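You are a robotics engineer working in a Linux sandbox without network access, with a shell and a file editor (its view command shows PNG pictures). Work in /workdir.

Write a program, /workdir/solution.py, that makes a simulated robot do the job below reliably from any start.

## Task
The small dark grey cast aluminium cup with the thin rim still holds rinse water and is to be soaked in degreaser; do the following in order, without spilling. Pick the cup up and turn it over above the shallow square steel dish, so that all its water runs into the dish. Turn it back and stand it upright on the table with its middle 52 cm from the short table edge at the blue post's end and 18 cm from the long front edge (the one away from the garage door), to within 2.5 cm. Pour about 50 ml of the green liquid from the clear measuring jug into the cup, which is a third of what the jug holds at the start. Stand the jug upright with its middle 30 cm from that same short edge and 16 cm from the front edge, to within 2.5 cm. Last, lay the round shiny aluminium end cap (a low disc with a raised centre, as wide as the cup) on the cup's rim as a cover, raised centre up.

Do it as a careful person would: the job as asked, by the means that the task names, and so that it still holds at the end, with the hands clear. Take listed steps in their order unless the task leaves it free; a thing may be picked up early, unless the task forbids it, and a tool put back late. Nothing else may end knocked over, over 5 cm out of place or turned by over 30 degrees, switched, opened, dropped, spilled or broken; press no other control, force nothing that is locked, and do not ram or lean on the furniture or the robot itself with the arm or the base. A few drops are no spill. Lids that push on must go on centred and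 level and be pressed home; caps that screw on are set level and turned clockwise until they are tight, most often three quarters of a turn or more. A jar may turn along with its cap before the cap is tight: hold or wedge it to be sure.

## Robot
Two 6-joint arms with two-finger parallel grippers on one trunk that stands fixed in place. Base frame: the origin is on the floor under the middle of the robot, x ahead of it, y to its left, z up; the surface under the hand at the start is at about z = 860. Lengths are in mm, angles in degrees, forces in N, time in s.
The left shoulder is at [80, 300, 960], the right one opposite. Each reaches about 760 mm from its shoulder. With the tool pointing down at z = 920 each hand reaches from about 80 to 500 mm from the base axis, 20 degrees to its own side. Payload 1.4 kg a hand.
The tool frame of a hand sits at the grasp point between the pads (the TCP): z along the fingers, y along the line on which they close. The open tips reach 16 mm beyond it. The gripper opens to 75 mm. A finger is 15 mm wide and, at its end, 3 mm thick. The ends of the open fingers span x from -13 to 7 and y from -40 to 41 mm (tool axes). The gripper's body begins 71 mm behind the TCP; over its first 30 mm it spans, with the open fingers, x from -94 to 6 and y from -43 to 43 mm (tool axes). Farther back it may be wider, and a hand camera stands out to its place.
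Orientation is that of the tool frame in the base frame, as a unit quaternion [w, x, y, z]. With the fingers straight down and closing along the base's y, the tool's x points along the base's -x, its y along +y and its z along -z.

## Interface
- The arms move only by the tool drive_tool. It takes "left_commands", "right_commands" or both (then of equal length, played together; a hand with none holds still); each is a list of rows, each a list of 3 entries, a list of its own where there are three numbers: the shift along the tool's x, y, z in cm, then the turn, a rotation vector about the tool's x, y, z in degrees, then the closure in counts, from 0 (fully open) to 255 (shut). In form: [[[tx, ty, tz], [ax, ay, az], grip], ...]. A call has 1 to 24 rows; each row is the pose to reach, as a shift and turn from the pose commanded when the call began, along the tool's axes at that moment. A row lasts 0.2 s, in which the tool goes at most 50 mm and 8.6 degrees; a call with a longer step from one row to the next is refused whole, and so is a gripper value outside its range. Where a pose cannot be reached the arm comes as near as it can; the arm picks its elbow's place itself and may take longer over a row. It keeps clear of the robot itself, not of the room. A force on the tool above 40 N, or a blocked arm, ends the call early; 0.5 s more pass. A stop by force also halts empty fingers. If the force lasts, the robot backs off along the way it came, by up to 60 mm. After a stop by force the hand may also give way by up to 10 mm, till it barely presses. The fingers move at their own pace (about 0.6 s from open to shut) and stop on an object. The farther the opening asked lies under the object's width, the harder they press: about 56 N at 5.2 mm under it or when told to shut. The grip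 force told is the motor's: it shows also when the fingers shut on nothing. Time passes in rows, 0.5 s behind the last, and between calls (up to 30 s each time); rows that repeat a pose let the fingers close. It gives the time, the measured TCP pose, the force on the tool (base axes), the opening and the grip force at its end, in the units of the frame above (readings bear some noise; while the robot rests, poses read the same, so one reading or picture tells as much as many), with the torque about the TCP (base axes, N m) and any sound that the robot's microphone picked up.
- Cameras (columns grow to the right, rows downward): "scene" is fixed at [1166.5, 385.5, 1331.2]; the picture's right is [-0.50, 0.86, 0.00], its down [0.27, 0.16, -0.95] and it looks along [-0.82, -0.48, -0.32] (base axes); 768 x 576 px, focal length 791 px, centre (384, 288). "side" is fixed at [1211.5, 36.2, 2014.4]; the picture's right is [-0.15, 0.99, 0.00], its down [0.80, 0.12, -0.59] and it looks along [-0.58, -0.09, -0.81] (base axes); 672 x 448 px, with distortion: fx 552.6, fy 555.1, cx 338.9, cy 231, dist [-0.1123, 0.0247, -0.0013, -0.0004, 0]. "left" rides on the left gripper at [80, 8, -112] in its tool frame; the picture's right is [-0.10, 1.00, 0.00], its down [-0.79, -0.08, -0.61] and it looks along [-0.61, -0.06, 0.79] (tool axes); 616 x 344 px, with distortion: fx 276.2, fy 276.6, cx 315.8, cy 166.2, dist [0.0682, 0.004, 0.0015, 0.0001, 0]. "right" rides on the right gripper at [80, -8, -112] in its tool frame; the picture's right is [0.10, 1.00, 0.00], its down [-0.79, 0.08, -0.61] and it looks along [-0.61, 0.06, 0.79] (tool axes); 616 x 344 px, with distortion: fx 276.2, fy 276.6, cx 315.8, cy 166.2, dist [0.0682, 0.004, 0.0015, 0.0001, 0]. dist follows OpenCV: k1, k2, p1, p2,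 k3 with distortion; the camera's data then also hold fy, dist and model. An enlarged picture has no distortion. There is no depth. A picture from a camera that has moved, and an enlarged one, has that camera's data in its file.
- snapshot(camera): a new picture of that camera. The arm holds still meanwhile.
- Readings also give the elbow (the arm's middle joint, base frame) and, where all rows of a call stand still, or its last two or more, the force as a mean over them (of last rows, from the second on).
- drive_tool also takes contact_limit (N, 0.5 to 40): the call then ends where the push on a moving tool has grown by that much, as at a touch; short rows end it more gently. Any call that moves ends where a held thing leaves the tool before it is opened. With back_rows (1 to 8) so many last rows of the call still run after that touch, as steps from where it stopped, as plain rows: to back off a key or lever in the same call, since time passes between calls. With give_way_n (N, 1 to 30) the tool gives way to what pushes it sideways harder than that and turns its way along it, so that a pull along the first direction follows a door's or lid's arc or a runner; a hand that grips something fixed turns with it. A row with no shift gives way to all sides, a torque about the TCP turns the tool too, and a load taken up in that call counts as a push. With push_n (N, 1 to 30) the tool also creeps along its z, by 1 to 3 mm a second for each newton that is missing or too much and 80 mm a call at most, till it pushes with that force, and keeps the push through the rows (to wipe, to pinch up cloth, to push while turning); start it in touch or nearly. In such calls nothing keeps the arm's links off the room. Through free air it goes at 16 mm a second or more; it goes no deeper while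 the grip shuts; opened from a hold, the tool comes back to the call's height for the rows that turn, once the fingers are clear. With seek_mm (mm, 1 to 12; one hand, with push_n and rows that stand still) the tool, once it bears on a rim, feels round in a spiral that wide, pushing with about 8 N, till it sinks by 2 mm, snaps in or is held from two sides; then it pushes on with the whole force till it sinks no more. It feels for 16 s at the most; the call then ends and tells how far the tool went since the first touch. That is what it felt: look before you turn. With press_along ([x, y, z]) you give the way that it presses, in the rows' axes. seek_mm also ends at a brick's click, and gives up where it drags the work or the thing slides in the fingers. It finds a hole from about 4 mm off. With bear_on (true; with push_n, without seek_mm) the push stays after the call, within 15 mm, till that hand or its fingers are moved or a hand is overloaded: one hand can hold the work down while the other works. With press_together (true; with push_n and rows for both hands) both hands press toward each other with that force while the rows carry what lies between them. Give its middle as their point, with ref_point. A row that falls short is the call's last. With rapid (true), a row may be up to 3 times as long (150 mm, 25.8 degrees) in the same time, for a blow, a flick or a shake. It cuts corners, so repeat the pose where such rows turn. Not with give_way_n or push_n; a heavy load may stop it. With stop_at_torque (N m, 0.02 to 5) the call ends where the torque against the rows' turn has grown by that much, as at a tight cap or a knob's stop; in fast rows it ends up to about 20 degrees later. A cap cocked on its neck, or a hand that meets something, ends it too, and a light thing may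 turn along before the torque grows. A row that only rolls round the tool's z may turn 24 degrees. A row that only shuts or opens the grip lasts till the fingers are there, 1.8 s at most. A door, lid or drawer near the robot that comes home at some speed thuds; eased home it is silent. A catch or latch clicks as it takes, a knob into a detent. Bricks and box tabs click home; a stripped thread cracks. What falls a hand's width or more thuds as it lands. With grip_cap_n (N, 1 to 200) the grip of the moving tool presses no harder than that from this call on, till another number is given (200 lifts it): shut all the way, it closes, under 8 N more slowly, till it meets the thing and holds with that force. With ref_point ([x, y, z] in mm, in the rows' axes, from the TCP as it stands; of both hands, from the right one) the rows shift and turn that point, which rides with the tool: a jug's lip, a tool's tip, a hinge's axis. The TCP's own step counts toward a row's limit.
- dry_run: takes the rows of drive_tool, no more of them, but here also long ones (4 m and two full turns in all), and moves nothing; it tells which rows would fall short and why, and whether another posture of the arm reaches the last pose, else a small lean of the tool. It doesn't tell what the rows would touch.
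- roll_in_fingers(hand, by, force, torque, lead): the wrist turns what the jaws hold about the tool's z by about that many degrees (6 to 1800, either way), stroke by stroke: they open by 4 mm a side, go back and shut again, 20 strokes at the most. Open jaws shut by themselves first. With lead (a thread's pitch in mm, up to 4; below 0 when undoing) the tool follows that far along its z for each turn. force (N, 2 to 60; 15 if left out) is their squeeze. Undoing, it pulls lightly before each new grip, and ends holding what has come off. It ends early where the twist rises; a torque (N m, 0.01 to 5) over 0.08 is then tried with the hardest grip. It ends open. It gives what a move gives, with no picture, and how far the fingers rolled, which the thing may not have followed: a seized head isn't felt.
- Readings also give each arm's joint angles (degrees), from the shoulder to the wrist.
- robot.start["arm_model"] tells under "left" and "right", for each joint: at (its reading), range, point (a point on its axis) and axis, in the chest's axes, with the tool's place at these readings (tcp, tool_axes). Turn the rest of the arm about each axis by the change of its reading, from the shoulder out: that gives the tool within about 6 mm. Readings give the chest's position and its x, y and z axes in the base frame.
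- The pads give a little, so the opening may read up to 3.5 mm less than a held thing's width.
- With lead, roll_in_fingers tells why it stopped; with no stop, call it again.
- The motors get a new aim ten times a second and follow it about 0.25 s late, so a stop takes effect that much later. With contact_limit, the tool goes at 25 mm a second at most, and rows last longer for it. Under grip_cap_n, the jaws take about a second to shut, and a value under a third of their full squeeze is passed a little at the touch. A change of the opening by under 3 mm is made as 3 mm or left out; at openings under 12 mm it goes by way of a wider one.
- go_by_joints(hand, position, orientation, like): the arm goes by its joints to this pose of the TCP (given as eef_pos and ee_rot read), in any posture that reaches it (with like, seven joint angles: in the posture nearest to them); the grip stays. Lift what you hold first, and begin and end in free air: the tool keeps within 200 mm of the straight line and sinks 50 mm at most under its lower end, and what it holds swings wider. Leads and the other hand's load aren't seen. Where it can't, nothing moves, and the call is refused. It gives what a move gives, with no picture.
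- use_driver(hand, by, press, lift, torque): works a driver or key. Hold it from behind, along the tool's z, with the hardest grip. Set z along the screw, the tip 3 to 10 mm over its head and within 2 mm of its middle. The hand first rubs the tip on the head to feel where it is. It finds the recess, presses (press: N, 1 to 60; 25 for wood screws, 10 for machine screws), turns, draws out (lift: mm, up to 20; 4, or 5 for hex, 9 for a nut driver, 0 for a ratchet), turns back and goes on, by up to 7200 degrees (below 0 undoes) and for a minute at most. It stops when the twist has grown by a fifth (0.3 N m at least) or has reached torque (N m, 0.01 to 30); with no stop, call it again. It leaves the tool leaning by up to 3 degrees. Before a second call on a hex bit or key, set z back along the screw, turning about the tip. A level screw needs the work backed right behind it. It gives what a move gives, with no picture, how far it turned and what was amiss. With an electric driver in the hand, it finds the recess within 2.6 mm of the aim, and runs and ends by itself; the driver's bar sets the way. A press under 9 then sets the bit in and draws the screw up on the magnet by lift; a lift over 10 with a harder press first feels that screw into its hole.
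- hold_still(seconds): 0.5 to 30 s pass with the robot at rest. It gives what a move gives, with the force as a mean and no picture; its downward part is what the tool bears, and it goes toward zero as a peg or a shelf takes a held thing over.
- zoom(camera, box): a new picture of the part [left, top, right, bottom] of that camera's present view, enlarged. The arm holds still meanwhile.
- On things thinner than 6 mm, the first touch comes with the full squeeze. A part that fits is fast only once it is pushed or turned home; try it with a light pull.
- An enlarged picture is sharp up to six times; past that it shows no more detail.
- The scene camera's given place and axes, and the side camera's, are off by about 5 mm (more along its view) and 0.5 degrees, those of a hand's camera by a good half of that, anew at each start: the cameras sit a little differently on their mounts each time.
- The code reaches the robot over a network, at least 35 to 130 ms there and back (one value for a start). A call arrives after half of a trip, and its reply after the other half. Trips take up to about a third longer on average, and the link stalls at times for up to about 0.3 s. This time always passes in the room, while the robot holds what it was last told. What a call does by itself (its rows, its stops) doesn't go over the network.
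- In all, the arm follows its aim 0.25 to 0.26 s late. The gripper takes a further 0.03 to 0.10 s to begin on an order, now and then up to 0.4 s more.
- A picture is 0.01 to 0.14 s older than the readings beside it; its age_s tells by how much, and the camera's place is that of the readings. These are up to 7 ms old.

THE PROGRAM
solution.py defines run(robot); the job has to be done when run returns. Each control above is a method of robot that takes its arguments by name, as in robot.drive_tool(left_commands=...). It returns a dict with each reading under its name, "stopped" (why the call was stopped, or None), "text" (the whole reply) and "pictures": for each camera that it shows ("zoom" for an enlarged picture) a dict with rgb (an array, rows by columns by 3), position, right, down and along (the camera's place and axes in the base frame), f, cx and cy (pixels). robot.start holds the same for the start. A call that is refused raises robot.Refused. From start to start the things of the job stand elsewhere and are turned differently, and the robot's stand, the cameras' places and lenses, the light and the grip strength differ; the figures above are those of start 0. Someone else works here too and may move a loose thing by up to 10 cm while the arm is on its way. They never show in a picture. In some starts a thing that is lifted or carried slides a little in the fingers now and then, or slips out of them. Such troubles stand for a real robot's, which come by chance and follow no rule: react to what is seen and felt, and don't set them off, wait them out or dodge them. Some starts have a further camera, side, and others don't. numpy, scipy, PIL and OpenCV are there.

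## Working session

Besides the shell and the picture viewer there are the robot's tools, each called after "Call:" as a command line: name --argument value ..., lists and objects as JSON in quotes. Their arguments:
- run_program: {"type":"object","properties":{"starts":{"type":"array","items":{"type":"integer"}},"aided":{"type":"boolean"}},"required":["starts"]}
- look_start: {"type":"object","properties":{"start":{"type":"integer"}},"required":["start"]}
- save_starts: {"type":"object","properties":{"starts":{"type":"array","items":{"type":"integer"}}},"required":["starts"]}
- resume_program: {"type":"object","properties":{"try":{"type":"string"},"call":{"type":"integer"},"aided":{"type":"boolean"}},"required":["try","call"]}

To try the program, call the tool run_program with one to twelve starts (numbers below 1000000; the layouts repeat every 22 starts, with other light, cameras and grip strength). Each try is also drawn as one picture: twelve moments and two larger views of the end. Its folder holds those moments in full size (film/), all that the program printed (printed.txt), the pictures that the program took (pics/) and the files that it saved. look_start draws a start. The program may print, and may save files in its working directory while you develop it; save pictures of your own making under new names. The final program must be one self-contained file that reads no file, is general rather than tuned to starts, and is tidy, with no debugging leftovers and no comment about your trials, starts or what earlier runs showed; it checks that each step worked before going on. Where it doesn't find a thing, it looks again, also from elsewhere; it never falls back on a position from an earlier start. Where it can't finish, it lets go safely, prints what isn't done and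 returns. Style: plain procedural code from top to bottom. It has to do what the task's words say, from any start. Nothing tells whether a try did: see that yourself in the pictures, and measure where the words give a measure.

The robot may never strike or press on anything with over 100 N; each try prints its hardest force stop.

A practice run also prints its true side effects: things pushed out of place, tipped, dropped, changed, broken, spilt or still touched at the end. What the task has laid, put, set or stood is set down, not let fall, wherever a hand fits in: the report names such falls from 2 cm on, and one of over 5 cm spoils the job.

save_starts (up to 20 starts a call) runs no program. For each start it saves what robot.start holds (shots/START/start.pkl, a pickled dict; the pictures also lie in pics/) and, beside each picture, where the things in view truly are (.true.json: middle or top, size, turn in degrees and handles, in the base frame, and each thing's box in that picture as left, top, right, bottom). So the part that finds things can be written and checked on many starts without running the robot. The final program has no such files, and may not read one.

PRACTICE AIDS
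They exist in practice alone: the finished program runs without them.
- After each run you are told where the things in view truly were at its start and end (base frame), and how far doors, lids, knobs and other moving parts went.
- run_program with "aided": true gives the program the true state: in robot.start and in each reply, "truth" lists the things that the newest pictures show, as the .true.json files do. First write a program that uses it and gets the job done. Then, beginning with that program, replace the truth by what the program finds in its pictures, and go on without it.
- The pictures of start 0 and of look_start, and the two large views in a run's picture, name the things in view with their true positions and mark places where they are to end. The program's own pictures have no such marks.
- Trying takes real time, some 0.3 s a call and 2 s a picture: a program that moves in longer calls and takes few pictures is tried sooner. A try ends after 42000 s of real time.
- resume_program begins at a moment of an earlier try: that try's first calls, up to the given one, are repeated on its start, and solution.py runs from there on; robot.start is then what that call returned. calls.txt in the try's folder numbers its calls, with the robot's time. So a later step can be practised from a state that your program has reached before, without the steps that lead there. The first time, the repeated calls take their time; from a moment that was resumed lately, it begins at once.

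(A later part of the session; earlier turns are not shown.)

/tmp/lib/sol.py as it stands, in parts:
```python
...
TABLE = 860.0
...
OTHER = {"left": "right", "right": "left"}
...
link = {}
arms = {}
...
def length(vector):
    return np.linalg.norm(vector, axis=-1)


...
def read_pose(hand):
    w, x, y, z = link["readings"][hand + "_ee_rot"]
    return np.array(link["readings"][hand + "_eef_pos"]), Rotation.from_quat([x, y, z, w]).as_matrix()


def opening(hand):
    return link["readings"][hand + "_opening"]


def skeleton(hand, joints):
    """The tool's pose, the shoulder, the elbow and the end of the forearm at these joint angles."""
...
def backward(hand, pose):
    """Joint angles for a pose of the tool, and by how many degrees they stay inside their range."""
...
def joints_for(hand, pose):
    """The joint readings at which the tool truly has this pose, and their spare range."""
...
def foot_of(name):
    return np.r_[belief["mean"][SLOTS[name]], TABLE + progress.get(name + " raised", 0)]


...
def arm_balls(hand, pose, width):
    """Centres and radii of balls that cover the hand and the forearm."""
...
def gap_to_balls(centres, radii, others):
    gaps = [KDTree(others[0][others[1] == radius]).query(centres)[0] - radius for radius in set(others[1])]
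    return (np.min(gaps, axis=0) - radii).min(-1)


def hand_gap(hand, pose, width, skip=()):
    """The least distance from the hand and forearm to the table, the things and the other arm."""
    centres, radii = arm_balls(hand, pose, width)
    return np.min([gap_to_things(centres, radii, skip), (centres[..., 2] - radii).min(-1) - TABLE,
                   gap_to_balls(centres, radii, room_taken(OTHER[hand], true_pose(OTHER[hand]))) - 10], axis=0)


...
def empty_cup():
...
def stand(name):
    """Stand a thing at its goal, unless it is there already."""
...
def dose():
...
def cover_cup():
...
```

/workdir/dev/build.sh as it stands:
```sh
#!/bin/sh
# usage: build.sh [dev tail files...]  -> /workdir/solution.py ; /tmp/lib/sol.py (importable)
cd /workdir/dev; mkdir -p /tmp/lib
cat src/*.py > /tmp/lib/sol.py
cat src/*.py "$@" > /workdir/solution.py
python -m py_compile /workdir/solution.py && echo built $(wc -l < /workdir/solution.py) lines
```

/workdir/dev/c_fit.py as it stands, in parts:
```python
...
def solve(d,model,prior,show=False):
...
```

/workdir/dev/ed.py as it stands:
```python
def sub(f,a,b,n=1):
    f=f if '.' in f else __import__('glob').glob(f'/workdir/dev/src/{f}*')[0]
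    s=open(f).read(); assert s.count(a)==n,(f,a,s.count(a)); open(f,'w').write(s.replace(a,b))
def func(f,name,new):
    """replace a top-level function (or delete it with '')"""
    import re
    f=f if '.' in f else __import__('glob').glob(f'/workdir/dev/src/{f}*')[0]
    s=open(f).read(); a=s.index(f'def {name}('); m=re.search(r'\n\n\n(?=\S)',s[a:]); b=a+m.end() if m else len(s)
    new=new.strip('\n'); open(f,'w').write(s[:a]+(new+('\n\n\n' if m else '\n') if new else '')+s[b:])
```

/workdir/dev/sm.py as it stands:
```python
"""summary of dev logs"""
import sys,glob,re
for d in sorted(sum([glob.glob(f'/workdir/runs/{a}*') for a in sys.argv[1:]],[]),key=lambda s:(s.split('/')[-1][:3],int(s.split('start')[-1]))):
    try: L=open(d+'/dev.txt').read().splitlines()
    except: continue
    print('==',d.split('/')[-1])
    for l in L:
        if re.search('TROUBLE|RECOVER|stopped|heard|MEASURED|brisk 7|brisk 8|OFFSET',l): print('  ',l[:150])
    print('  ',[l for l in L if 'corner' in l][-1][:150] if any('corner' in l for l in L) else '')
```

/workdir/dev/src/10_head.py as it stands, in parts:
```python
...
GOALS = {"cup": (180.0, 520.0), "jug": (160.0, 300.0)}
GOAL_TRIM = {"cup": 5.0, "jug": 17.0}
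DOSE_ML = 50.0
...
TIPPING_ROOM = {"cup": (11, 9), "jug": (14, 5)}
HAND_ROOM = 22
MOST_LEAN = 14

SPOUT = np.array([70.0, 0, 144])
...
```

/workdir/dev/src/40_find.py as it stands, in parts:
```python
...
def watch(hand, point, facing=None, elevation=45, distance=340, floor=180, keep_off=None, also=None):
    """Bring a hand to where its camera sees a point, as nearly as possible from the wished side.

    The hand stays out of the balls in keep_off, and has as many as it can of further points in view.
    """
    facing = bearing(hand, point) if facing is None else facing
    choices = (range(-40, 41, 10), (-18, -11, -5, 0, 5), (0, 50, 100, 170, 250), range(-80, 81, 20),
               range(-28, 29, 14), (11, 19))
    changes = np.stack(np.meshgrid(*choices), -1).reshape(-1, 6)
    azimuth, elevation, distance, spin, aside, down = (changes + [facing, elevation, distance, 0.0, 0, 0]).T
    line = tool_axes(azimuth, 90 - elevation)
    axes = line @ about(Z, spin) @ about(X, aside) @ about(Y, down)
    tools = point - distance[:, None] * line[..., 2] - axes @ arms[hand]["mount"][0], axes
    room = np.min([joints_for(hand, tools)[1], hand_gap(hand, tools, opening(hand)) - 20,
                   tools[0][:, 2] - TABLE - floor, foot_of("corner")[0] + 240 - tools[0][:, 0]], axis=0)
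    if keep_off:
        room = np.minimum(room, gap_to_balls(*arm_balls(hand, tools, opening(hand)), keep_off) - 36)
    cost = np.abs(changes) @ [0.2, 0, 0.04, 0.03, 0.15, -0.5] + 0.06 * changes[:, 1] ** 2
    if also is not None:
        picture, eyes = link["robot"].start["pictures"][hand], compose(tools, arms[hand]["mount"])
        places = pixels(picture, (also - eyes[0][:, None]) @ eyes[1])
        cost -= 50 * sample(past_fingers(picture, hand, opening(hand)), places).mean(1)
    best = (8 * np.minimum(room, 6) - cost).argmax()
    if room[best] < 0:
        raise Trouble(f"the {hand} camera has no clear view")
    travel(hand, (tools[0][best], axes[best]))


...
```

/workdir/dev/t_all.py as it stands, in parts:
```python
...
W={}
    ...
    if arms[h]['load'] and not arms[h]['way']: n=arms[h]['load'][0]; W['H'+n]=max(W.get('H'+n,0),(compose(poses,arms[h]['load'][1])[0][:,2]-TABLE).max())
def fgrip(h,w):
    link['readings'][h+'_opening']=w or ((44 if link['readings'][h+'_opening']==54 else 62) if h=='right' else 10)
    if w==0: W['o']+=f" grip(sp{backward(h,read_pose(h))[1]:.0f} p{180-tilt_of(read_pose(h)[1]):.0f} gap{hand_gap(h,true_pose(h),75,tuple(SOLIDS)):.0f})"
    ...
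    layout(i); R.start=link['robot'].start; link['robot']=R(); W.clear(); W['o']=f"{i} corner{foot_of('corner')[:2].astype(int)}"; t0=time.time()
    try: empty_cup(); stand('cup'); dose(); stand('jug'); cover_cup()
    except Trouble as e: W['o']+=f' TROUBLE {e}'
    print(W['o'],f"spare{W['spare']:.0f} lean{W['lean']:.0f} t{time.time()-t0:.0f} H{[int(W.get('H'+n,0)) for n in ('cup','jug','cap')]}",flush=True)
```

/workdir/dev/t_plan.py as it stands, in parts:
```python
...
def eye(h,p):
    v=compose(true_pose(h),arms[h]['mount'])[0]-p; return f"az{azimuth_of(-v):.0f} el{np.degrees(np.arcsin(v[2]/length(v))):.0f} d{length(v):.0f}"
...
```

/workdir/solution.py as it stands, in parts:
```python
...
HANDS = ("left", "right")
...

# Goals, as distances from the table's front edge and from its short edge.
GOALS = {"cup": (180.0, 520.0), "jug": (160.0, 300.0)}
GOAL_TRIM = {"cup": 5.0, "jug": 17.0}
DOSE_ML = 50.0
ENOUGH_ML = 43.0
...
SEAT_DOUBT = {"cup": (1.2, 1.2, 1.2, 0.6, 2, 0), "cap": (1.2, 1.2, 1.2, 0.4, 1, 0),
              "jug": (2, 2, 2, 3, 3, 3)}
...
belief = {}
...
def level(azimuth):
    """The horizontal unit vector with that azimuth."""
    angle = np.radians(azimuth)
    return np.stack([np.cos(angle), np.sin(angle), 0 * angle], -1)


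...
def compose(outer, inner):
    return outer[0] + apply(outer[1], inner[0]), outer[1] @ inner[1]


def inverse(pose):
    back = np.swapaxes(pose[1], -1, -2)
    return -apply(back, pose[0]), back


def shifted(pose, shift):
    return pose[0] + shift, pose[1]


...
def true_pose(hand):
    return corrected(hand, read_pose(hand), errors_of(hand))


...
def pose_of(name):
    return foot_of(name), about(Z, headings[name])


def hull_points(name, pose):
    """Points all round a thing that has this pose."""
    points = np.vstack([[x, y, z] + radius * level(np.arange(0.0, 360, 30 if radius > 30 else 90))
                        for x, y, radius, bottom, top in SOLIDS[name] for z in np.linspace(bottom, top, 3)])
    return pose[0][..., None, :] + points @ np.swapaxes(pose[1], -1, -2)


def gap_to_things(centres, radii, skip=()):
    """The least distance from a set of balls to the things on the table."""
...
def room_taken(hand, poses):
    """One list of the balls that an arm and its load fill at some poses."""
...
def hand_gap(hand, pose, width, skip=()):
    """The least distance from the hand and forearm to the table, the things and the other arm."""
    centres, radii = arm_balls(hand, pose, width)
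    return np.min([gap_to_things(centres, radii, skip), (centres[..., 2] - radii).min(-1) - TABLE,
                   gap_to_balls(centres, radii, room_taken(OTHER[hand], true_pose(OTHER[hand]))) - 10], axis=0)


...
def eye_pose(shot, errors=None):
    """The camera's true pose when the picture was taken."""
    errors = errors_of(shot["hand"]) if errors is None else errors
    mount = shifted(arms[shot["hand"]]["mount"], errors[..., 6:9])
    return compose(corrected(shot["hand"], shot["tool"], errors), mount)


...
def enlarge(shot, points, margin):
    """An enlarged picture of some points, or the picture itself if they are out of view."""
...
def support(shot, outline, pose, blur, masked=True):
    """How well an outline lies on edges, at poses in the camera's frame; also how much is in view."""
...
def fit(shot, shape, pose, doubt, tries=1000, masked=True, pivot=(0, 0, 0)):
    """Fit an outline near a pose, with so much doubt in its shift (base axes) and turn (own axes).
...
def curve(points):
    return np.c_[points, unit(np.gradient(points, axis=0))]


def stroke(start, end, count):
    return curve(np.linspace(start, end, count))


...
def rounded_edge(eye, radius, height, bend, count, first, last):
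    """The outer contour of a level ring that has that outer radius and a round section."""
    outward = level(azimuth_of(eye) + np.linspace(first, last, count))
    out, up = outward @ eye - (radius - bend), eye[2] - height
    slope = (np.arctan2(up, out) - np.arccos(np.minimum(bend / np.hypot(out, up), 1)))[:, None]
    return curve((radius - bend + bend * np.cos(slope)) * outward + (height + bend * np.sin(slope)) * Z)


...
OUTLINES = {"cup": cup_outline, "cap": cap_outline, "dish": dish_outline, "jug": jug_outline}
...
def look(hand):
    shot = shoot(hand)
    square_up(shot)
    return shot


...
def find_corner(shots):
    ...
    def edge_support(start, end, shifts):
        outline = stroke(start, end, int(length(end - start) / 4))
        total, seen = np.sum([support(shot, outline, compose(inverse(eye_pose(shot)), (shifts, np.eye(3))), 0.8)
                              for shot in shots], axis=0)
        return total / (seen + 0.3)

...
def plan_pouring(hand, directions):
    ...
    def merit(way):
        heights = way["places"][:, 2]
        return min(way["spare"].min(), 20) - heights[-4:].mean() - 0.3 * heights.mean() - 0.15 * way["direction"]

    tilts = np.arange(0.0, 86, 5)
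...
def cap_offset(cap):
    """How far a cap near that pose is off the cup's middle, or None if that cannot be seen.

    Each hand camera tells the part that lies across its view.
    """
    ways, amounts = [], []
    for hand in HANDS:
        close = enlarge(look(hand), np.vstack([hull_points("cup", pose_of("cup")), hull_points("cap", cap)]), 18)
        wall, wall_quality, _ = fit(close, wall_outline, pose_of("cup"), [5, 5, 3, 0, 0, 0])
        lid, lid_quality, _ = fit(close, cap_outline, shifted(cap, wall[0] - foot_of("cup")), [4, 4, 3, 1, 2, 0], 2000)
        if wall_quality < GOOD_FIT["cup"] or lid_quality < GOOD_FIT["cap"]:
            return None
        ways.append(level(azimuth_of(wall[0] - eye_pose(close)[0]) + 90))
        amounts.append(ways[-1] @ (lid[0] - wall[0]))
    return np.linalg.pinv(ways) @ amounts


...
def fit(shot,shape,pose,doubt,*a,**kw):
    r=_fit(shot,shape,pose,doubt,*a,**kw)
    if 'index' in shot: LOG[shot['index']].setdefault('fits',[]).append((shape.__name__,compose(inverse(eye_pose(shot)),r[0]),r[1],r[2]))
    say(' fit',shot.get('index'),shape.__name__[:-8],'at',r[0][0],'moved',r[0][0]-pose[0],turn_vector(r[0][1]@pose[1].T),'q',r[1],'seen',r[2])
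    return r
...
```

View /workdir/runs/031_start9/film.png

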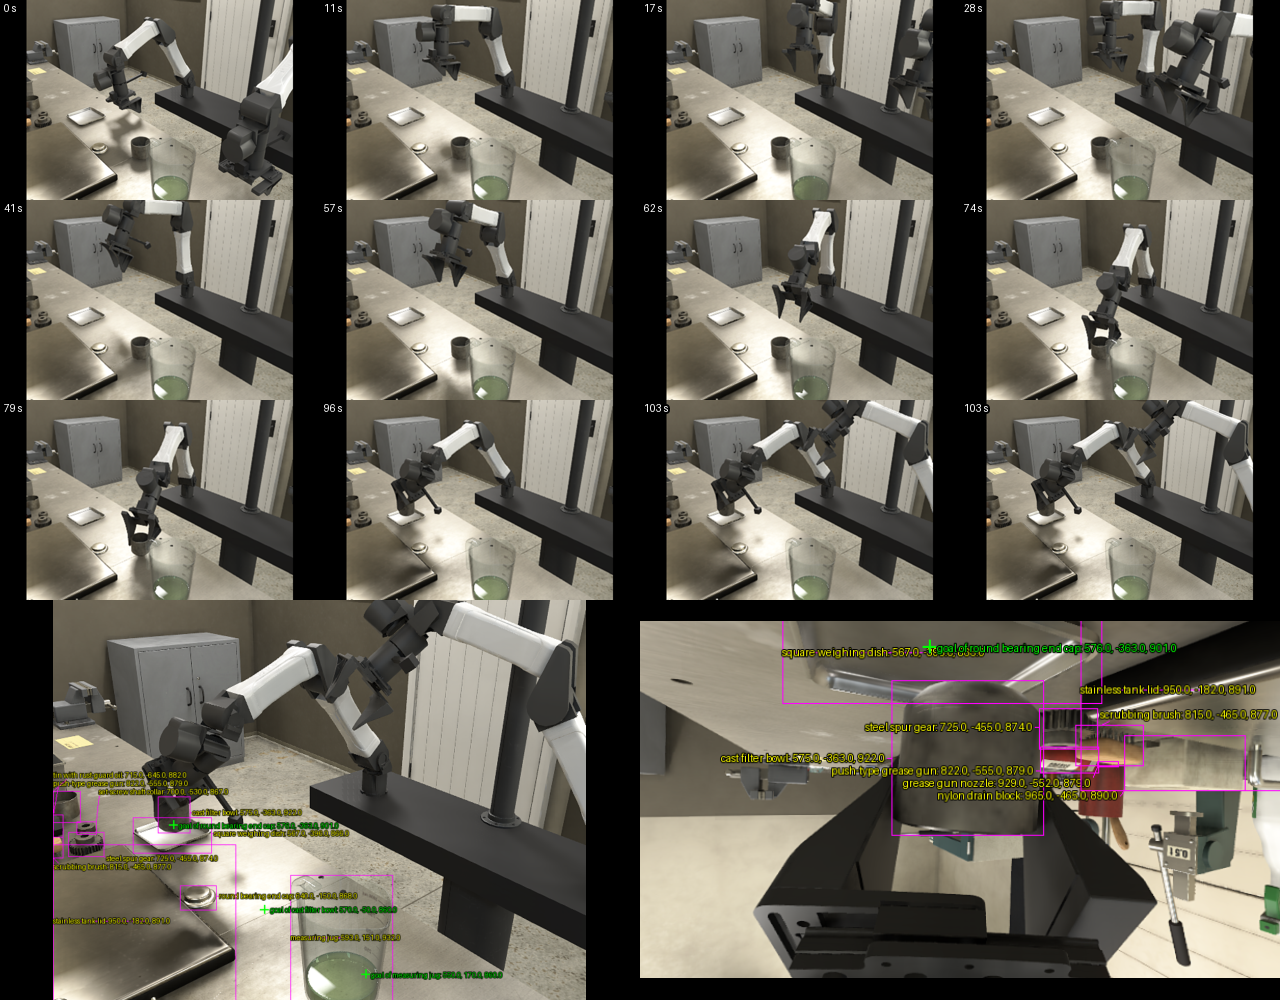

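```bash
cd /workdir/dev && cat t_plan.py | head -40; python - <<'E'
import re
s=open('t_all.py').read()
s=s.replace("def fgrip(h,w):","""    g=gap_to_balls(*arm_balls(h,poses,opening(h)),arm_balls(OTHER[h],read_pose(OTHER[h]),opening(OTHER[h]))).min()
    W.setdefault('G',{}); W['G'][W['phase']]=int(min(W['G'].get(W['phase'],999),g))
def fgrip(h,w):""")
s=s.replace("try: empty_cup(); stand('cup'); dose(); stand('jug'); cover_cup()","try:\n        for W['phase'],f in enumerate((empty_cup,lambda:stand('cup'),dose,lambda:stand('jug'),cover_cup)): f()")
s=s.replace("print(W['o'],f","print(W['G'],W['o'],f")
open('t_all.py','w').write(s)
E
(python t_all.py 0 1 2 3 4 5 6 7 8 9 10 > /tmp/a1.txt &  python t_all.py 11 12 13 14 15 16 17 18 19 20 21 > /tmp/a2.txt; wait); cut -c1-70 /tmp/a1.txt /tmp/a2.txt
```

```text
from off import *
import json,glob
def layout(i):
    st=pickle.load(open(f'/workdir/shots/{i}/start.pkl','rb')); T={}
    for f in glob.glob(f'/workdir/shots/{i}/pics/*.true.json'):
        for t in json.load(open(f))['things']: T[t['name']]=t
    set_up(Fake(st)); link['readings']=dict(st)
    for n in SOLIDS:
        p,R=tpose(T,n); forget(n,p); headings[n]=azimuth_of(R[:,0])
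    forget('corner',tcorner(T))
    for h in HANDS: put(h,polar_pose(h,*PARKED))
    return T
def put(h,pose):
    x,y,z,w=Rotation.from_matrix(pose[1]).as_quat(); link['readings'].update({h+'_eef_pos':pose[0],h+'_ee_rot':[w,x,y,z]}); arms[h]['commanded']=pose
def fdrive(h,j,pace=1): put(h,forward(h,j[-1]))
sol.drive=fdrive
def eye(h,p):
    v=compose(true_pose(h),arms[h]['mount'])[0]-p; return f"az{azimuth_of(-v):.0f} el{np.degrees(np.arcsin(v[2]/length(v))):.0f} d{length(v):.0f}"
if __name__=='__main__':
  for i in map(int,sys.argv[1:]) if sys.argv[1:] else range(22):
   o=f'{i}'
   try:
    layout(i); t0=time.time()
    for h in HANDS: [travel(h,polar_pose(h,*v)) for v in VIEWS[h]+MORE_VIEWS+[PARKED]]
    for n,h in WATCHER.items(): watch(h,foot_of(n)); travel(h,polar_pose(h,*PARKED))
    g=plan_grasp('right','cup',goal_of('cup')); arms['right']['load']='cup',inverse(grasp_on('cup',g[0])); link['readings']['right_opening']=62
    w=plan_emptying('right'); o+=f" cup p{g[0]:.0f} | psi {azimuth_of(w['lip']):.0f} d{w['direction']-bearing('right',foot_of('dish')):.0f} max{w['tilts'][-1]:.0f} H{(w['places'][[0,8,12,16,20,-1],2]-TABLE).astype(int)}"
    put('right',tipping('right',w,0.0)); watch('left',foot_of('dish')); o+=' '+eye('left',foot_of('dish'))
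    for h in HANDS: put(h,polar_pose(h,*PARKED))
    arms['right']['load']=None; forget('cup',goal_of('cup')); link['readings']['right_opening']=75
    g=plan_grasp('left','jug',goal_of('jug')); arms['left']['load']='jug',inverse(grasp_on('jug',g[0])); link['readings']['left_opening']=11
    h='left'; w=plan_pouring(h,bearing(h,foot_of('cup'))+np.arange(40.,121,10)); o+=f" | jug p{g[0]:.0f} d{w['direction']:.0f} s{w['spare'].min():.0f} H{(w['places'][[0,4,8,12,13,14,15],2]-TABLE).astype(int)}"
    put(h,tipping(h,w,0.0)); watch('right',foot_of('cup')+55*Z,w['direction']+70,48,300,100,room_taken(h,tipping(h,w,np.linspace(0,80,8)))); o+=' '+eye('right',foot_of('cup')+55*Z)
    for h in HANDS: put(h,polar_pose(h,*PARKED))
    arms['left']['load']=None; forget('jug',goal_of('jug'))
    g=plan_grasp('right','cap',goal_of('cup')+55*Z); o+=f"| cap p{g[0]:.0f} s{g[1]-bearing('right',foot_of('cap')):.0f}"
   except Trouble as e: o+=f' TROUBLE {e}'
   print(o,round(time.time()-t0,1))
{0: 47, 1: 351, 2: 45, 3: 75, 4: 26} 0 corner[390 470] grip(sp42 p52 g
{0: 67, 1: 234, 2: 46, 3: 75, 4: 26} 1 corner[390 570] grip(sp20 p52 g
{0: 62, 1: 305, 2: 47, 3: 76, 4: 27} 2 corner[390 520] grip(sp73 p52 g
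{0: 61, 1: 292, 2: 41, 3: 71, 4: 26} 3 corner[340 520] grip(sp59 p52 g
{0: 49, 1: 253, 2: 58, 3: 75, 4: 24} 4 corner[340 570] grip(sp73 p52 g
{0: 61, 1: 306, 2: 45, 3: 74, 4: 26} 5 corner[390 520] grip(sp65 p52 g
{0: 35, 1: 291, 2: 40, 3: 66, 4: 28} 6 corner[440 570] grip(sp59 p52 g
{0: 62, 1: 235, 2: 46, 3: 75, 4: 26} 7 corner[390 570] grip(sp23 p52 g
{0: 55, 1: 295, 2: 41, 3: 70, 4: 26} 8 corner[340 520] grip(sp70 p52 g
{0: 48, 1: 348, 2: 46, 3: 75, 4: 26} 9 corner[390 470] grip(sp69 p52 g
{0: 49, 1: 306, 2: 42, 3: 68, 4: 26} 10 corner[390 520] grip(sp52 p52 
{0: 59, 1: 349, 2: 64, 3: 74, 4: 28} 11 corner[390 470] grip(sp53 p52 
{0: 54, 1: 292, 2: 42, 3: 67, 4: 28} 12 corner[440 570] grip(sp56 p52 
{0: 64, 1: 235, 2: 45, 3: 74, 4: 26} 13 corner[390 570] grip(sp63 p52 
{0: 62, 1: 289, 2: 40, 3: 65, 4: 28} 14 corner[440 570] grip(sp58 p52 
{0: 50, 1: 347, 2: 64, 3: 77, 4: 26} 15 corner[390 470] grip(sp69 p52 
{0: 42, 1: 227, 2: 45, 3: 67, 4: 31} 16 corner[490 520] grip(sp74 p55 
{0: 38, 1: 320, 2: 44, 3: 61, 4: 28} 17 corner[440 470] grip(sp67 p52 
{0: 63, 1: 251, 2: 57, 3: 74, 4: 24} 18 corner[340 570] grip(sp69 p52 
{0: 49, 1: 258, 2: 41, 3: 66, 4: 27} 19 corner[440 520] grip(sp54 p52 
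{0: 43, 1: 351, 2: 65, 3: 74, 4: 27} 20 corner[390 470] grip(sp38 p55 
{0: 38, 1: 307, 2: 45, 3: 74, 4: 26} 21 corner[390 520] grip(sp54 p52 
```

```bash
cd /workdir/dev && cp -r src keep/src_030 && python - <<'E'
from ed import *
sub('40','''    room = np.min([joints_for(hand, tools)[1], hand_gap(hand, tools, opening(hand)) - 20,
                   tools[0][:, 2] - TABLE - floor, foot_of("corner")[0] + 240 - tools[0][:, 0]], axis=0)
    if keep_off:
        room = np.minimum(room, gap_to_balls(*arm_balls(hand, tools, opening(hand)), keep_off) - 36)
''','''    centres, radii = arm_balls(hand, tools, opening(hand))
    from_elbow = (length(centres - link["readings"][OTHER[hand] + "_elbow"]) - radii).min(1)
    room = np.min([joints_for(hand, tools)[1], hand_gap(hand, tools, opening(hand)) - 20,
                   from_elbow - ELBOW_ROOM, tools[0][:, 2] - TABLE - floor,
                   foot_of("corner")[0] + 240 - tools[0][:, 0]], axis=0)
    if keep_off:
        room = np.minimum(room, gap_to_balls(centres, radii, keep_off) - 36)
''')
sub('10','HAND_ROOM = 22\n','HAND_ROOM = 22\nELBOW_ROOM = 140\n')
sub('10','"jug": 17.0}','"jug": 19.0}')
s=open('t_all.py').read()
s=s.replace("if __name__=='__main__':","""_w=sol.watch
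def fwatch(h,p,*a,**k):
    _w(h,p,*a,**k)
    if arms[OTHER[h]]['load']:
        c,r=arm_balls(h,read_pose(h),75); W['o']+=f" <{eye(h,p)} e{(length(c-link['readings'][OTHER[h]+'_elbow'])-r).min():.0f}>"
sol.watch=fwatch
if __name__=='__main__':""")
open('t_all.py','w').write(s)
s=open('t_plan.py').read()
s=s.replace("arms[h]['commanded']=pose\n","arms[h]['commanded']=pose; link['readings'][h+'_elbow']=skeleton(h,backward(h,pose)[0])[2]\n",1)
open('t_plan.py','w').write(s)
E
./build.sh hooks.py x7.py; (python t_all.py 0 1 2 3 4 5 6 7 8 9 10 > /tmp/a1.txt &  python t_all.py 11 12 13 14 15 16 17 18 19 20 21 > /tmp/a2.txt; wait); cat /tmp/a1.txt /tmp/a2.txt | sed -e 's/ grip([^)]*)//g' -e 's/ [a-z]*(lean[^)]*)//g'
```

```text
built 1777 lines
{0: 47, 1: 351, 2: 45, 3: 75, 4: 26} 0 corner[390 470] <az-52 el45 d508 e244> <az85 el35 d397 e356> <az66 el43 d397 e411> <az95 el35 d397 e379> <az-54 el30 d296 e321> az-54 el31 d297 az-54 el30 d295 spare5 lean1 t50 H[29, 57, 103]
{0: 67, 1: 234, 2: 46, 3: 75, 4: 26} 1 corner[390 570] <az-48 el40 d507 e202> <az85 el35 d396 e262> <az75 el43 d397 e402> <az95 el30 d395 e364> <az-45 el35 d297 e359> az-45 el36 d297 az-45 el35 d295 spare6 lean1 t52 H[36, 30, 76]
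{0: 62, 1: 305, 2: 47, 3: 76, 4: 27} 2 corner[390 520] <az-52 el40 d507 e181> <az85 el30 d396 e325> <az71 el43 d397 e405> <az95 el35 d397 e365> <az-49 el35 d297 e351> az-49 el35 d300 az-49 el35 d298 spare6 lean1 t45 H[36, 31, 78]
{0: 61, 1: 292, 2: 41, 3: 71, 4: 26} 3 corner[340 520] <az-51 el40 d507 e183> <az95 el35 d397 e329> <az68 el48 d397 e384> <az95 el35 d395 e368> <az-46 el35 d297 e354> az-47 el36 d300 az-47 el35 d298 spare6 lean1 t44 H[36, 30, 79]
{0: 49, 1: 253, 2: 58, 3: 75, 4: 24} 4 corner[340 570] <az-52 el45 d508 e239> <az85 el35 d396 e267> <az82 el48 d397 e414> <az95 el35 d397 e347> <az-43 el35 d297 e351> az-43 el36 d297 az-43 el35 d295 spare6 lean1 t51 H[36, 30, 103]
{0: 61, 1: 306, 2: 45, 3: 74, 4: 26} 5 corner[390 520] <az-49 el40 d507 e179> <az95 el35 d397 e356> <az71 el43 d397 e405> <az95 el35 d397 e365> <az-49 el35 d297 e350> az-49 el35 d300 az-49 el35 d298 spare6 lean1 t37 H[36, 30, 79]
{0: 40, 1: 291, 2: 40, 3: 66, 4: 28} 6 corner[440 570] <az-45 el40 d508 e150> <az75 el30 d446 e243> <az77 el48 d397 e379> <az85 el35 d401 e303> <az-48 el30 d296 e351> az-48 el29 d292 az-48 el30 d294 spare5 lean3 t43 H[37, 31, 106]
{0: 62, 1: 235, 2: 46, 3: 75, 4: 26} 7 corner[390 570] <az-48 el40 d507 e184> <az95 el30 d396 e334> <az75 el43 d397 e402> <az95 el30 d395 e365> <az-45 el35 d297 e362> az-45 el34 d291 az-45 el35 d295 spare6 lean1 t47 H[36, 30, 103]
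{0: 55, 1: 295, 2: 41, 3: 70, 4: 26} 8 corner[340 520] <az-50 el45 d508 e278> <az95 el35 d397 e365> <az68 el48 d397 e385> <az95 el35 d395 e367> <az-47 el35 d297 e353> az-47 el36 d300 az-47 el35 d298 spare4 lean1 t44 H[36, 29, 79]
{0: 56, 1: 348, 2: 46, 3: 75, 4: 26} 9 corner[390 470] <az-74 el40 d507 e154> <az85 el35 d397 e336> <az66 el43 d397 e411> <az95 el35 d397 e379> <az-54 el30 d296 e320> az-54 el31 d297 az-54 el30 d295 spare5 lean1 t42 H[36, 31, 103]
{0: 49, 1: 306, 2: 42, 3: 68, 4: 26} 10 corner[390 520] <az-51 el45 d508 e247> <az95 el35 d397 e358> <az71 el43 d397 e409> <az95 el35 d397 e365> <az-49 el35 d297 e350> az-49 el35 d300 az-49 el35 d298 spare6 lean1 t39 H[37, 39, 78]
{0: 59, 1: 349, 2: 64, 3: 74, 4: 28} 11 corner[390 470] <az-56 el40 d508 e227> <az95 el35 d397 e362> <az76 el43 d397 e444> <az95 el35 d397 e379> <az-54 el30 d296 e320> az-54 el31 d299 az-54 el30 d297 spare6 lean1 t49 H[34, 30, 79]
{0: 54, 1: 292, 2: 42, 3: 67, 4: 28} 12 corner[440 570] <az-41 el45 d508 e266> <az85 el30 d397 e326> <az77 el48 d397 e378> <az85 el35 d401 e304> <az-48 el30 d296 e351> az-48 el29 d291 az-48 el30 d294 spare6 lean2 t50 H[29, 32, 103]
{0: 64, 1: 235, 2: 45, 3: 74, 4: 26} 13 corner[390 570] <az-48 el40 d507 e192> <az85 el30 d396 e264> <az75 el43 d397 e402> <az95 el30 d395 e364> <az-45 el35 d297 e362> az-45 el34 d291 az-45 el35 d295 spare6 lean1 t49 H[36, 30, 103]
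{0: 62, 1: 289, 2: 40, 3: 65, 4: 28} 14 corner[440 570] <az-45 el40 d507 e184> <az95 el30 d397 e362> <az77 el48 d397 e377> <az85 el35 d401 e303> <az-48 el30 d296 e351> az-48 el29 d292 az-48 el30 d294 spare6 lean4 t45 H[37, 31, 105]
{0: 50, 1: 347, 2: 64, 3: 77, 4: 26} 15 corner[390 470] <az-55 el45 d508 e238> <az85 el30 d397 e340> <az76 el43 d397 e446> <az95 el35 d397 e380> <az-53 el30 d296 e321> az-53 el31 d297 az-53 el30 d295 spare6 lean1 t48 H[36, 31, 103]
{0: 42, 1: 227, 2: 45, 3: 67, 4: 31} 16 corner[490 520] <az-49 el40 d507 e198> <az85 el30 d396 e300> <az74 el43 d397 e408> <az85 el30 d396 e334> <az-54 el35 d296 e250> az-53 el35 d291 az-53 el36 d295 spare6 lean2 t36 H[28, 31, 98]
{0: 38, 1: 320, 2: 44, 3: 61, 4: 28} 17 corner[440 470] <az-55 el40 d437 e203> <az85 el35 d397 e336> <az69 el43 d397 e416> <az85 el35 d394 e333> <az-56 el30 d296 e329> az-56 el30 d299 az-56 el30 d297 spare6 lean1 t39 H[36, 31, 79]
{0: 63, 1: 251, 2: 57, 3: 74, 4: 24} 18 corner[340 570] <az-52 el40 d507 e185> <az85 el35 d397 e285> <az83 el48 d397 e419> <az95 el35 d397 e347> <az-42 el35 d297 e352> az-42 el36 d297 az-42 el35 d295 spare6 lean1 t43 H[36, 34, 73]
{0: 49, 1: 258, 2: 41, 3: 66, 4: 27} 19 corner[440 520] <az-51 el45 d508 e239> <az85 el30 d397 e324> <az73 el48 d397 e382> <az85 el35 d396 e314> <az-51 el30 d296 e342> az-51 el29 d292 az-51 el30 d295 spare6 lean1 t46 H[37, 31, 106]
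{0: 43, 1: 351, 2: 65, 3: 74, 4: 27} 20 corner[390 470] <az-53 el45 d508 e246> <az96 el30 d397 e400> <az76 el43 d397 e444> <az95 el35 d397 e379> <az-54 el30 d296 e320> az-54 el31 d297 az-54 el30 d295 spare6 lean1 t42 H[35, 30, 103]
{0: 38, 1: 307, 2: 45, 3: 74, 4: 26} 21 corner[390 520] <az-53 el40 d437 e202> <az85 el35 d397 e276> <az71 el43 d397 e405> <az95 el35 d397 e365> <az-49 el35 d297 e351> az-49 el35 d300 az-49 el35 d298 spare6 lean1 t40 H[35, 31, 79]
```

```bash
cd /workdir/dev && python - <<'E'
import ast,re
s=open('/tmp/lib/sol.py').read()
t=ast.parse(s)
names=[n.name for n in t.body if isinstance(n,(ast.FunctionDef,ast.ClassDef))]+[x.id for n in t.body if isinstance(n,ast.Assign) for tg in n.targets for x in ast.walk(tg) if isinstance(x,ast.Name)]
used=[x.id for x in ast.walk(t) if isinstance(x,ast.Name) and isinstance(x.ctx,ast.Load)]
print('unused',[n for n in names if n not in used])
for f in ast.walk(t):
    if isinstance(f,ast.FunctionDef):
        ld={x.id for x in ast.walk(f) if isinstance(x,ast.Name) and isinstance(x.ctx,ast.Load)}
        stv={x.id for x in ast.walk(f) if isinstance(x,ast.Name) and isinstance(x.ctx,ast.Store)}|{a.arg for a in f.args.args}
        u=stv-ld-{'_'}
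        if u: print(f.name,u)
L=s.split('\n'); print(len(L),max(map(len,L)),sum(len(l)>110 for l in L),sum(len(l)>100 for l in L))
print([i for i in range(len(L)-3) if not any(L[i:i+3])])
E
python -m pyflakes /tmp/lib/sol.py; python -m pycodestyle --max-line-length=120 /tmp/lib/sol.py | head
```

```text
unused ['run']
dish_outline {'eye'}
finger_outline {'eye'}
1667 119 11 53
[]
python3.13: No module named pyflakes
python3.13: No module named pycodestyle
```

```bash
cd /workdir/dev && awk 'length>110 {print FILENAME": "$0}' src/*.py
```

```text
src/20_arm.py:                    gap_to_balls(centres, radii, room_taken(OTHER[hand], true_pose(OTHER[hand]))) - 10], axis=0)
src/30_see.py:     return np.vstack([rounded_edge(eye, 31, 4, 3.8, 44, -112, 112), rounded_edge(eye, 22.3, 13.4, 1.8, 26, 85, 275),
src/30_see.py:     marks = [curve((50.6 + 0.0685 * z) * level(np.linspace(70, 84 - 8 * (step % 2), 3 - step % 2)) + (z + side) * Z)
src/30_see.py:     if name not in headings or surprise @ np.linalg.solve(rows @ belief["cov"] @ rows.T + noise, surprise) > 12:
src/40_find.py:         total, seen = np.sum([support(shot, outline, compose(inverse(eye_pose(shot)), (shifts, np.eye(3))), 0.8)
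src/40_find.py:     marks = support(shot, np.c_[points, 0 * points + along], compose(inverse(eye), (shifts, np.eye(3))), 0.8)[0]
src/50_hold.py:     shot, outline, doubt = look(OTHER[hand] if name == "jug" else hand), OUTLINES[name], np.array(SEAT_DOUBT[name])
src/60_pour.py:         return min(way["spare"].min(), 20) - heights[-4:].mean() - 0.3 * heights.mean() - 0.15 * way["direction"]
src/60_pour.py:     steps = np.convolve(np.median(wall @ [-1, 0.5, 0.5], axis=1), np.repeat([-1, 0, 1], [5, 1, 5]) / 5, "valid")
src/70_job.py:         close = enlarge(look(hand), np.vstack([hull_points("cup", pose_of("cup")), hull_points("cap", cap)]), 18)
src/70_job.py:         lid, lid_quality, _ = fit(close, cap_outline, shifted(cap, wall[0] - foot_of("cup")), [4, 4, 3, 1, 2, 0], 2000)
```

Call:
run_program --starts '[9,31,28,53]' --aided true

```text
start 9: the program ran to its end; ended at 557 s after 327 calls; force stops 0; side effects: none; picture: runs/032_start9/film.png
truly, at the start (base frame, mm): cast filter bowl middle [549.0, -31.0, 888.0], turned -72.0 degrees; square weighing dish middle [567.0, -396.0, 866.0], turned -175.0 degrees; table front strip top [525.0, -320.0, 860.0], turned -90.0 degrees; measuring jug middle [593.0, 151.0, 932.0], turned -90.0 degrees; round bearing end cap middle [640.0, -150.0, 868.0], turned -90.0 degrees; steel spur gear middle [725.0, -455.0, 874.0], turned -90.0 degrees; set-screw shaft collar middle [700.0, -530.0, 867.0], turned -90.0 degrees; dark v-belt sheave middle [804.0, 252.0, 872.0], turned -90.0 degrees; split coupling cover middle [810.0, 376.0, 892.0], turned -90.0 degrees
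truly, at the end (base frame, mm): cast filter bowl middle [577.0, -52.0, 888.0], turned -77.0 degrees; square weighing dish middle [567.0, -396.0, 866.0], turned -175.0 degrees; table front strip top [525.0, -320.0, 860.0], turned -90.0 degrees; measuring jug middle [553.0, 162.0, 932.0], turned -88.0 degrees; round bearing end cap middle [574.0, -52.0, 923.0], turned -75.0 degrees
truly, parts that move: bearing inner ring turns from 0 (shut) to 360 (open) degrees: 0 at the start, 0 to 0 on the way, 0 at the end; grease gun nozzle slides from 0 (shut) to 14 (open) mm: -0 at the start, -0 to -0 on the way, -0 at the end; short puller jaw turns from -4 (shut) to 45 (open) degrees: -0 at the start, -0 to -0 on the way, -0 at the end; long puller jaw turns from -4 (shut) to 45 (open) degrees: -0 at the start, -0 to -0 on the way, -0 at the end
Trouble: the right arm stopped: stopped in row 6 (right hand): the held thing left the tool; the commanded pose is now the measured one.
Done. The cup holds about 53 ml.

start 31: the program ran to its end; ended at 455 s after 266 calls; force stops 0; side effects: none; picture: runs/032_start31/film.png
truly, at the start (base frame, mm): cast filter bowl middle [549.0, -31.0, 888.0], turned -72.0 degrees; square weighing dish middle [567.0, -396.0, 866.0], turned -175.0 degrees; table front strip top [525.0, -320.0, 860.0], turned -90.0 degrees; measuring jug middle [593.0, 151.0, 932.0], turned -90.0 degrees; round bearing end cap middle [640.0, -150.0, 868.0], turned -90.0 degrees; steel spur gear middle [725.0, -455.0, 874.0], turned -90.0 degrees; set-screw shaft collar middle [700.0, -530.0, 867.0], turned -90.0 degrees; dark v-belt sheave middle [804.0, 252.0, 872.0], turned -90.0 degrees
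truly, at the end (base frame, mm): cast filter bowl middle [575.0, -54.0, 888.0], turned -76.0 degrees; square weighing dish middle [567.0, -396.0, 866.0], turned -175.0 degrees; table front strip top [525.0, -320.0, 860.0], turned -90.0 degrees; measuring jug middle [550.0, 160.0, 932.0], turned -89.0 degrees; round bearing end cap middle [575.0, -55.0, 923.0], turned -78.0 degrees
truly, parts that move: bearing inner ring turns from 0 (shut) to 360 (open) degrees: 0 at the start, 0 to 0 on the way, 0 at the end; grease gun nozzle slides from 0 (shut) to 14 (open) mm: -0 at the start, -0 to -0 on the way, -0 at the end; long puller jaw turns from -4 (shut) to 45 (open) degrees: -0 at the start, -0 to -0 on the way, -0 at the end; short puller jaw turns from -4 (shut) to 45 (open) degrees: -0 at the start, -0 to -0 on the way, -0 at the end
Done. The cup holds about 46 ml.

start 28: the program ran to its end; ended at 506 s after 278 calls; force stops 0; side effects: none; picture: runs/032_start28/film.png
truly, at the start (base frame, mm): cast filter bowl middle [577.0, -20.0, 888.0], turned 37.0 degrees; square weighing dish middle [542.0, -175.0, 866.0], turned 97.0 degrees; table front strip top [575.0, -220.0, 860.0], turned -90.0 degrees; measuring jug middle [680.0, 357.0, 932.0], turned -90.0 degrees; round bearing end cap middle [690.0, -50.0, 868.0], turned -90.0 degrees; set-screw shaft collar middle [750.0, -430.0, 867.0], turned -90.0 degrees; steel spur gear middle [775.0, -355.0, 874.0], turned -90.0 degrees; tin with rust-guard oil middle [765.0, -545.0, 882.0], turned -90.0 degrees
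truly, at the end (base frame, mm): cast filter bowl middle [624.0, 49.0, 888.0], turned 41.0 degrees; square weighing dish middle [542.0, -175.0, 866.0], turned 97.0 degrees; table front strip top [575.0, -220.0, 860.0], turned -90.0 degrees; measuring jug middle [600.0, 254.0, 932.0], turned -91.0 degrees; round bearing end cap middle [622.0, 48.0, 923.0], turned -75.0 degrees
truly, parts that move: bearing inner ring turns from 0 (shut) to 360 (open) degrees: 0 at the start, 0 to 0 on the way, 0 at the end; grease gun nozzle slides from 0 (shut) to 14 (open) mm: -0 at the start, -0 to -0 on the way, -0 at the end; long puller jaw turns from -4 (shut) to 45 (open) degrees: -0 at the start, -0 to -0 on the way, -0 at the end; short puller jaw turns from -4 (shut) to 45 (open) degrees: -0 at the start, -0 to -0 on the way, -0 at the end; puller forcing screw turns from 0 (shut) to 6912 (open) degrees: 1440 at the start, 1440 to 1440 on the way, 1440 at the end
Done. The cup holds about 47 ml.

start 53: the program ran to its end; ended at 491 s after 281 calls; force stops 0; side effects: none; picture: runs/032_start53/film.png
truly, at the start (base frame, mm): cast filter bowl middle [549.0, -31.0, 888.0], turned -72.0 degrees; square weighing dish middle [567.0, -396.0, 866.0], turned -175.0 degrees; table front strip top [525.0, -320.0, 860.0], turned -90.0 degrees; measuring jug middle [593.0, 151.0, 932.0], turned -90.0 degrees; round bearing end cap middle [640.0, -150.0, 868.0], turned -90.0 degrees; steel spur gear middle [725.0, -455.0, 874.0], turned -90.0 degrees; set-screw shaft collar middle [700.0, -530.0, 867.0], turned -90.0 degrees; dark v-belt sheave middle [804.0, 252.0, 872.0], turned -90.0 degrees; split coupling cover middle [810.0, 376.0, 892.0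], turned -90.0 degrees
truly, at the end (base frame, mm): cast filter bowl middle [578.0, -51.0, 888.0], turned -77.0 degrees; square weighing dish middle [567.0, -396.0, 866.0], turned -175.0 degrees; table front strip top [525.0, -320.0, 860.0], turned -90.0 degrees; measuring jug middle [552.0, 161.0, 932.0], turned -90.0 degrees; round bearing end cap middle [576.0, -53.0, 923.0], turned -78.0 degrees
truly, parts that move: bearing inner ring turns from 0 (shut) to 360 (open) degrees: 0 at the start, 0 to 0 on the way, 0 at the end; grease gun nozzle slides from 0 (shut) to 14 (open) mm: -0 at the start, -0 to -0 on the way, -0 at the end; long puller jaw turns from -4 (shut) to 45 (open) degrees: -0 at the start, -0 to -0 on the way, -0 at the end; short puller jaw turns from -4 (shut) to 45 (open) degrees: -0 at the start, -0 to -0 on the way, -0 at the end
Done. The cup holds about 46 ml.
```

```bash
cd /workdir/dev && python sm.py 032 | grep -v OFFSET; python - <<'E'
from ed import *
sub('10','''# Goals, as distances from the table's front edge and from its short edge.
GOALS = {"cup": (180.0, 520.0), "jug": (160.0, 300.0)}
GOAL_TRIM = {"cup": 5.0, "jug": 19.0}
''','''# Goals, as distances from the table's front edge and from its short edge, and how much nearer to
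# the short edge a thing's axis is aimed. The jug's middle lies between its axis and its handle.
GOALS = {"cup": (180.0, 520.0), "jug": (160.0, 300.0)}
GOAL_TRIM = {"cup": 6.0, "jug": 21.0}
''')
sub('20','''    return np.min([gap_to_things(centres, radii, skip), (centres[..., 2] - radii).min(-1) - TABLE,
                   gap_to_balls(centres, radii, room_taken(OTHER[hand], true_pose(OTHER[hand]))) - 10], axis=0)
''','''    other = room_taken(OTHER[hand], true_pose(OTHER[hand]))
    return np.min([gap_to_things(centres, radii, skip), (centres[..., 2] - radii).min(-1) - TABLE,
                   gap_to_balls(centres, radii, other) - 10], axis=0)
''')
sub('30','''    return np.vstack([rounded_edge(eye, 31, 4, 3.8, 44, -112, 112), rounded_edge(eye, 22.3, 13.4, 1.8, 26, 85, 275),
''','''    return np.vstack([rounded_edge(eye, 31, 4, 3.8, 44, -112, 112),
                      rounded_edge(eye, 22.3, 13.4, 1.8, 26, 85, 275),
''')
sub('30','''    marks = [curve((50.6 + 0.0685 * z) * level(np.linspace(70, 84 - 8 * (step % 2), 3 - step % 2)) + (z + side) * Z)
             for step, z in enumerate(SCALE_MARKS) for side in (-0.9, 0.9)]
''','''    arcs = itertools.cycle([level(np.linspace(70, 84, 3)), level(np.linspace(70, 76, 2))])
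    marks = [curve((50.6 + 0.0685 * z) * arc + (z + side) * Z)
             for z, arc in zip(SCALE_MARKS, arcs) for side in (-0.9, 0.9)]
''')
sub('30','''    if name not in headings or surprise @ np.linalg.solve(rows @ belief["cov"] @ rows.T + noise, surprise) > 12:
''','''    moved = surprise @ np.linalg.solve(rows @ belief["cov"] @ rows.T + noise, surprise) > 12
    if moved or name not in headings:
''')
sub('40','''        outline = stroke(start, end, int(length(end - start) / 4))
        total, seen = np.sum([support(shot, outline, compose(inverse(eye_pose(shot)), (shifts, np.eye(3))), 0.8)
''','''        outline, poses = stroke(start, end, int(length(end - start) / 4)), (shifts, np.eye(3))
        total, seen = np.sum([support(shot, outline, compose(inverse(eye_pose(shot)), poses), 0.8)
''')
sub('40','''    marks = support(shot, np.c_[points, 0 * points + along], compose(inverse(eye), (shifts, np.eye(3))), 0.8)[0]
''','''    outline = np.c_[points, 0 * points + along]
    marks = support(shot, outline, compose(inverse(eye), (shifts, np.eye(3))), 0.8)[0]
''')
sub('50','''    shot, outline, doubt = look(OTHER[hand] if name == "jug" else hand), OUTLINES[name], np.array(SEAT_DOUBT[name])
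''','''    shot = look(OTHER[hand] if name == "jug" else hand)
    outline, doubt = OUTLINES[name], np.array(SEAT_DOUBT[name])
''')
sub('60','''        heights = way["places"][:, 2]
        return min(way["spare"].min(), 20) - heights[-4:].mean() - 0.3 * heights.mean() - 0.15 * way["direction"]
''','''        heights, spare = way["places"][:, 2], min(way["spare"].min(), 20)
        return spare - heights[-4:].mean() - 0.3 * heights.mean() - 0.15 * way["direction"]
''')
sub('60','''    steps = np.convolve(np.median(wall @ [-1, 0.5, 0.5], axis=1), np.repeat([-1, 0, 1], [5, 1, 5]) / 5, "valid")
''','''    tints = np.median(wall @ [-1, 0.5, 0.5], axis=1)
    steps = np.convolve(tints, np.repeat([-1, 0, 1], [5, 1, 5]) / 5, "valid")
''')
sub('70','''    ways, amounts = [], []
    for hand in HANDS:
        close = enlarge(look(hand), np.vstack([hull_points("cup", pose_of("cup")), hull_points("cap", cap)]), 18)
''','''    ways, amounts = [], []
    both = np.vstack([hull_points("cup", pose_of("cup")), hull_points("cap", cap)])
    for hand in HANDS:
        close = enlarge(look(hand), both, 18)
''')
sub('70','''        lid, lid_quality, _ = fit(close, cap_outline, shifted(cap, wall[0] - foot_of("cup")), [4, 4, 3, 1, 2, 0], 2000)
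''','''        near = shifted(cap, wall[0] - foot_of("cup"))
        lid, lid_quality, _ = fit(close, cap_outline, near, [4, 4, 3, 1, 2, 0], 2000)
''')
E
./build.sh; cp -r src keep/src_033; awk 'length>110' /workdir/solution.py; grep -n "truth\|open(\|pickle\|say(" /workdir/solution.py; tail -22 /workdir/solution.py
```

```text
== 032_start9
   [170 319.1] brisk 75.15 left err [4.6, -0.4, -4.3] F [8.7, -6.1, -2.4] open 9.60 jug at [428.5, -126.1, 916.6] tilt 56.47 true 57 cerr [4.2, 1.2, 1.1]
   [179 330.6] MEASURED 52.95
   [237 425.7] stopped stopped in row 6 (right hand): the held thing left the tool; the commanded pose is now the measured one
   [237 428.9] TROUBLE in travel the right arm stopped: stopped in row 6 (right hand): the held thing left the tool; the commanded pose is now the measur
   [237 428.9] TROUBLE in cover_cup the right arm stopped: stopped in row 6 (right hand): the held thing left the tool; the commanded pose is now the mea
   [237 428.9] RECOVER
   [322 546.5] corner [1.3, -9.2] jug [ 0.8 -3.6] dish [-1.3  4.1] cup [0.4 2.3] cap [4.3 3.2]
== 032_start28
   [176 343.1] brisk 75.15 left err [5.2, 1.5, -1.0] F [8.5, -3.3, -2.2] open 9.50 jug at [488.8, -49.4, 919.8] tilt 56.87 true 57 cerr [-0.8, 1.6, 1.0]
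   [188 357.7] MEASURED 46.80
   [273 495.6] corner [0.7, -12.0] jug [ 1.7 -1.4] dish [-2.7  0.8] cup [-0.9  2.6] cap [0.9 3.8]
== 032_start31
   [167 310.1] brisk 75.15 left err [5.2, 0.3, -3.6] F [4.5, -1.5, -4.2] open 9.60 jug at [427.8, -127.6, 917.2] tilt 56.42 true 57 cerr [6.6, 3.3, -3.2]
   [178 322.9] MEASURED 45.57
   [261 445.7] corner [1.8, -10.3] jug [ 4.2 -2.5] dish [-0.4  2.3] cup [1.2 1.6] cap [2.4 2.6]
== 032_start53
   [179 334.7] brisk 75.15 left err [5.6, -1.1, 0.7] F [9.5, -4.9, -3.9] open 9.70 jug at [430.2, -127.5, 921.6] tilt 56.40 true 57 cerr [3.7, 1.8, 0.2]
   [191 349.4] MEASURED 45.57
   [276 480.9] corner [2.7, -7.0] jug [ 1.7 -1.1] dish [-0.7  1.2] cup [0.3 0.7] cap [2.6 2.8]
built 1676 lines
                spot = free_spot(name, foot * [1, 1, 0] + TABLE * Z, 120)
                travel(hand, holding(hand, (spot + 20 * Z, axes)), CARRY_PACE)
                go_straight(hand, holding(hand, (spot - 3 * Z, axes)), 0.1)
                let_go(hand)
            park(hand)


def run(robot):
    set_up(robot)
    steps = [("finding the things", survey),
             ("emptying the cup", empty_cup),
             ("standing the cup at its place", lambda: stand("cup")),
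             ("pouring the degreaser", dose),
             ("standing the jug at its place", lambda: stand("jug")),
             ("covering the cup", cover_cup),
             ("bringing the hands clear", park_both)]
    for number, (_, step) in enumerate(steps):
        if not attempt(step):
            give_up()
            print("Not done:", ", ".join(words for words, _ in steps[number:]) + ".")
            return
    print(f"Done. The cup holds about {progress['poured']:.0f} ml.")
```

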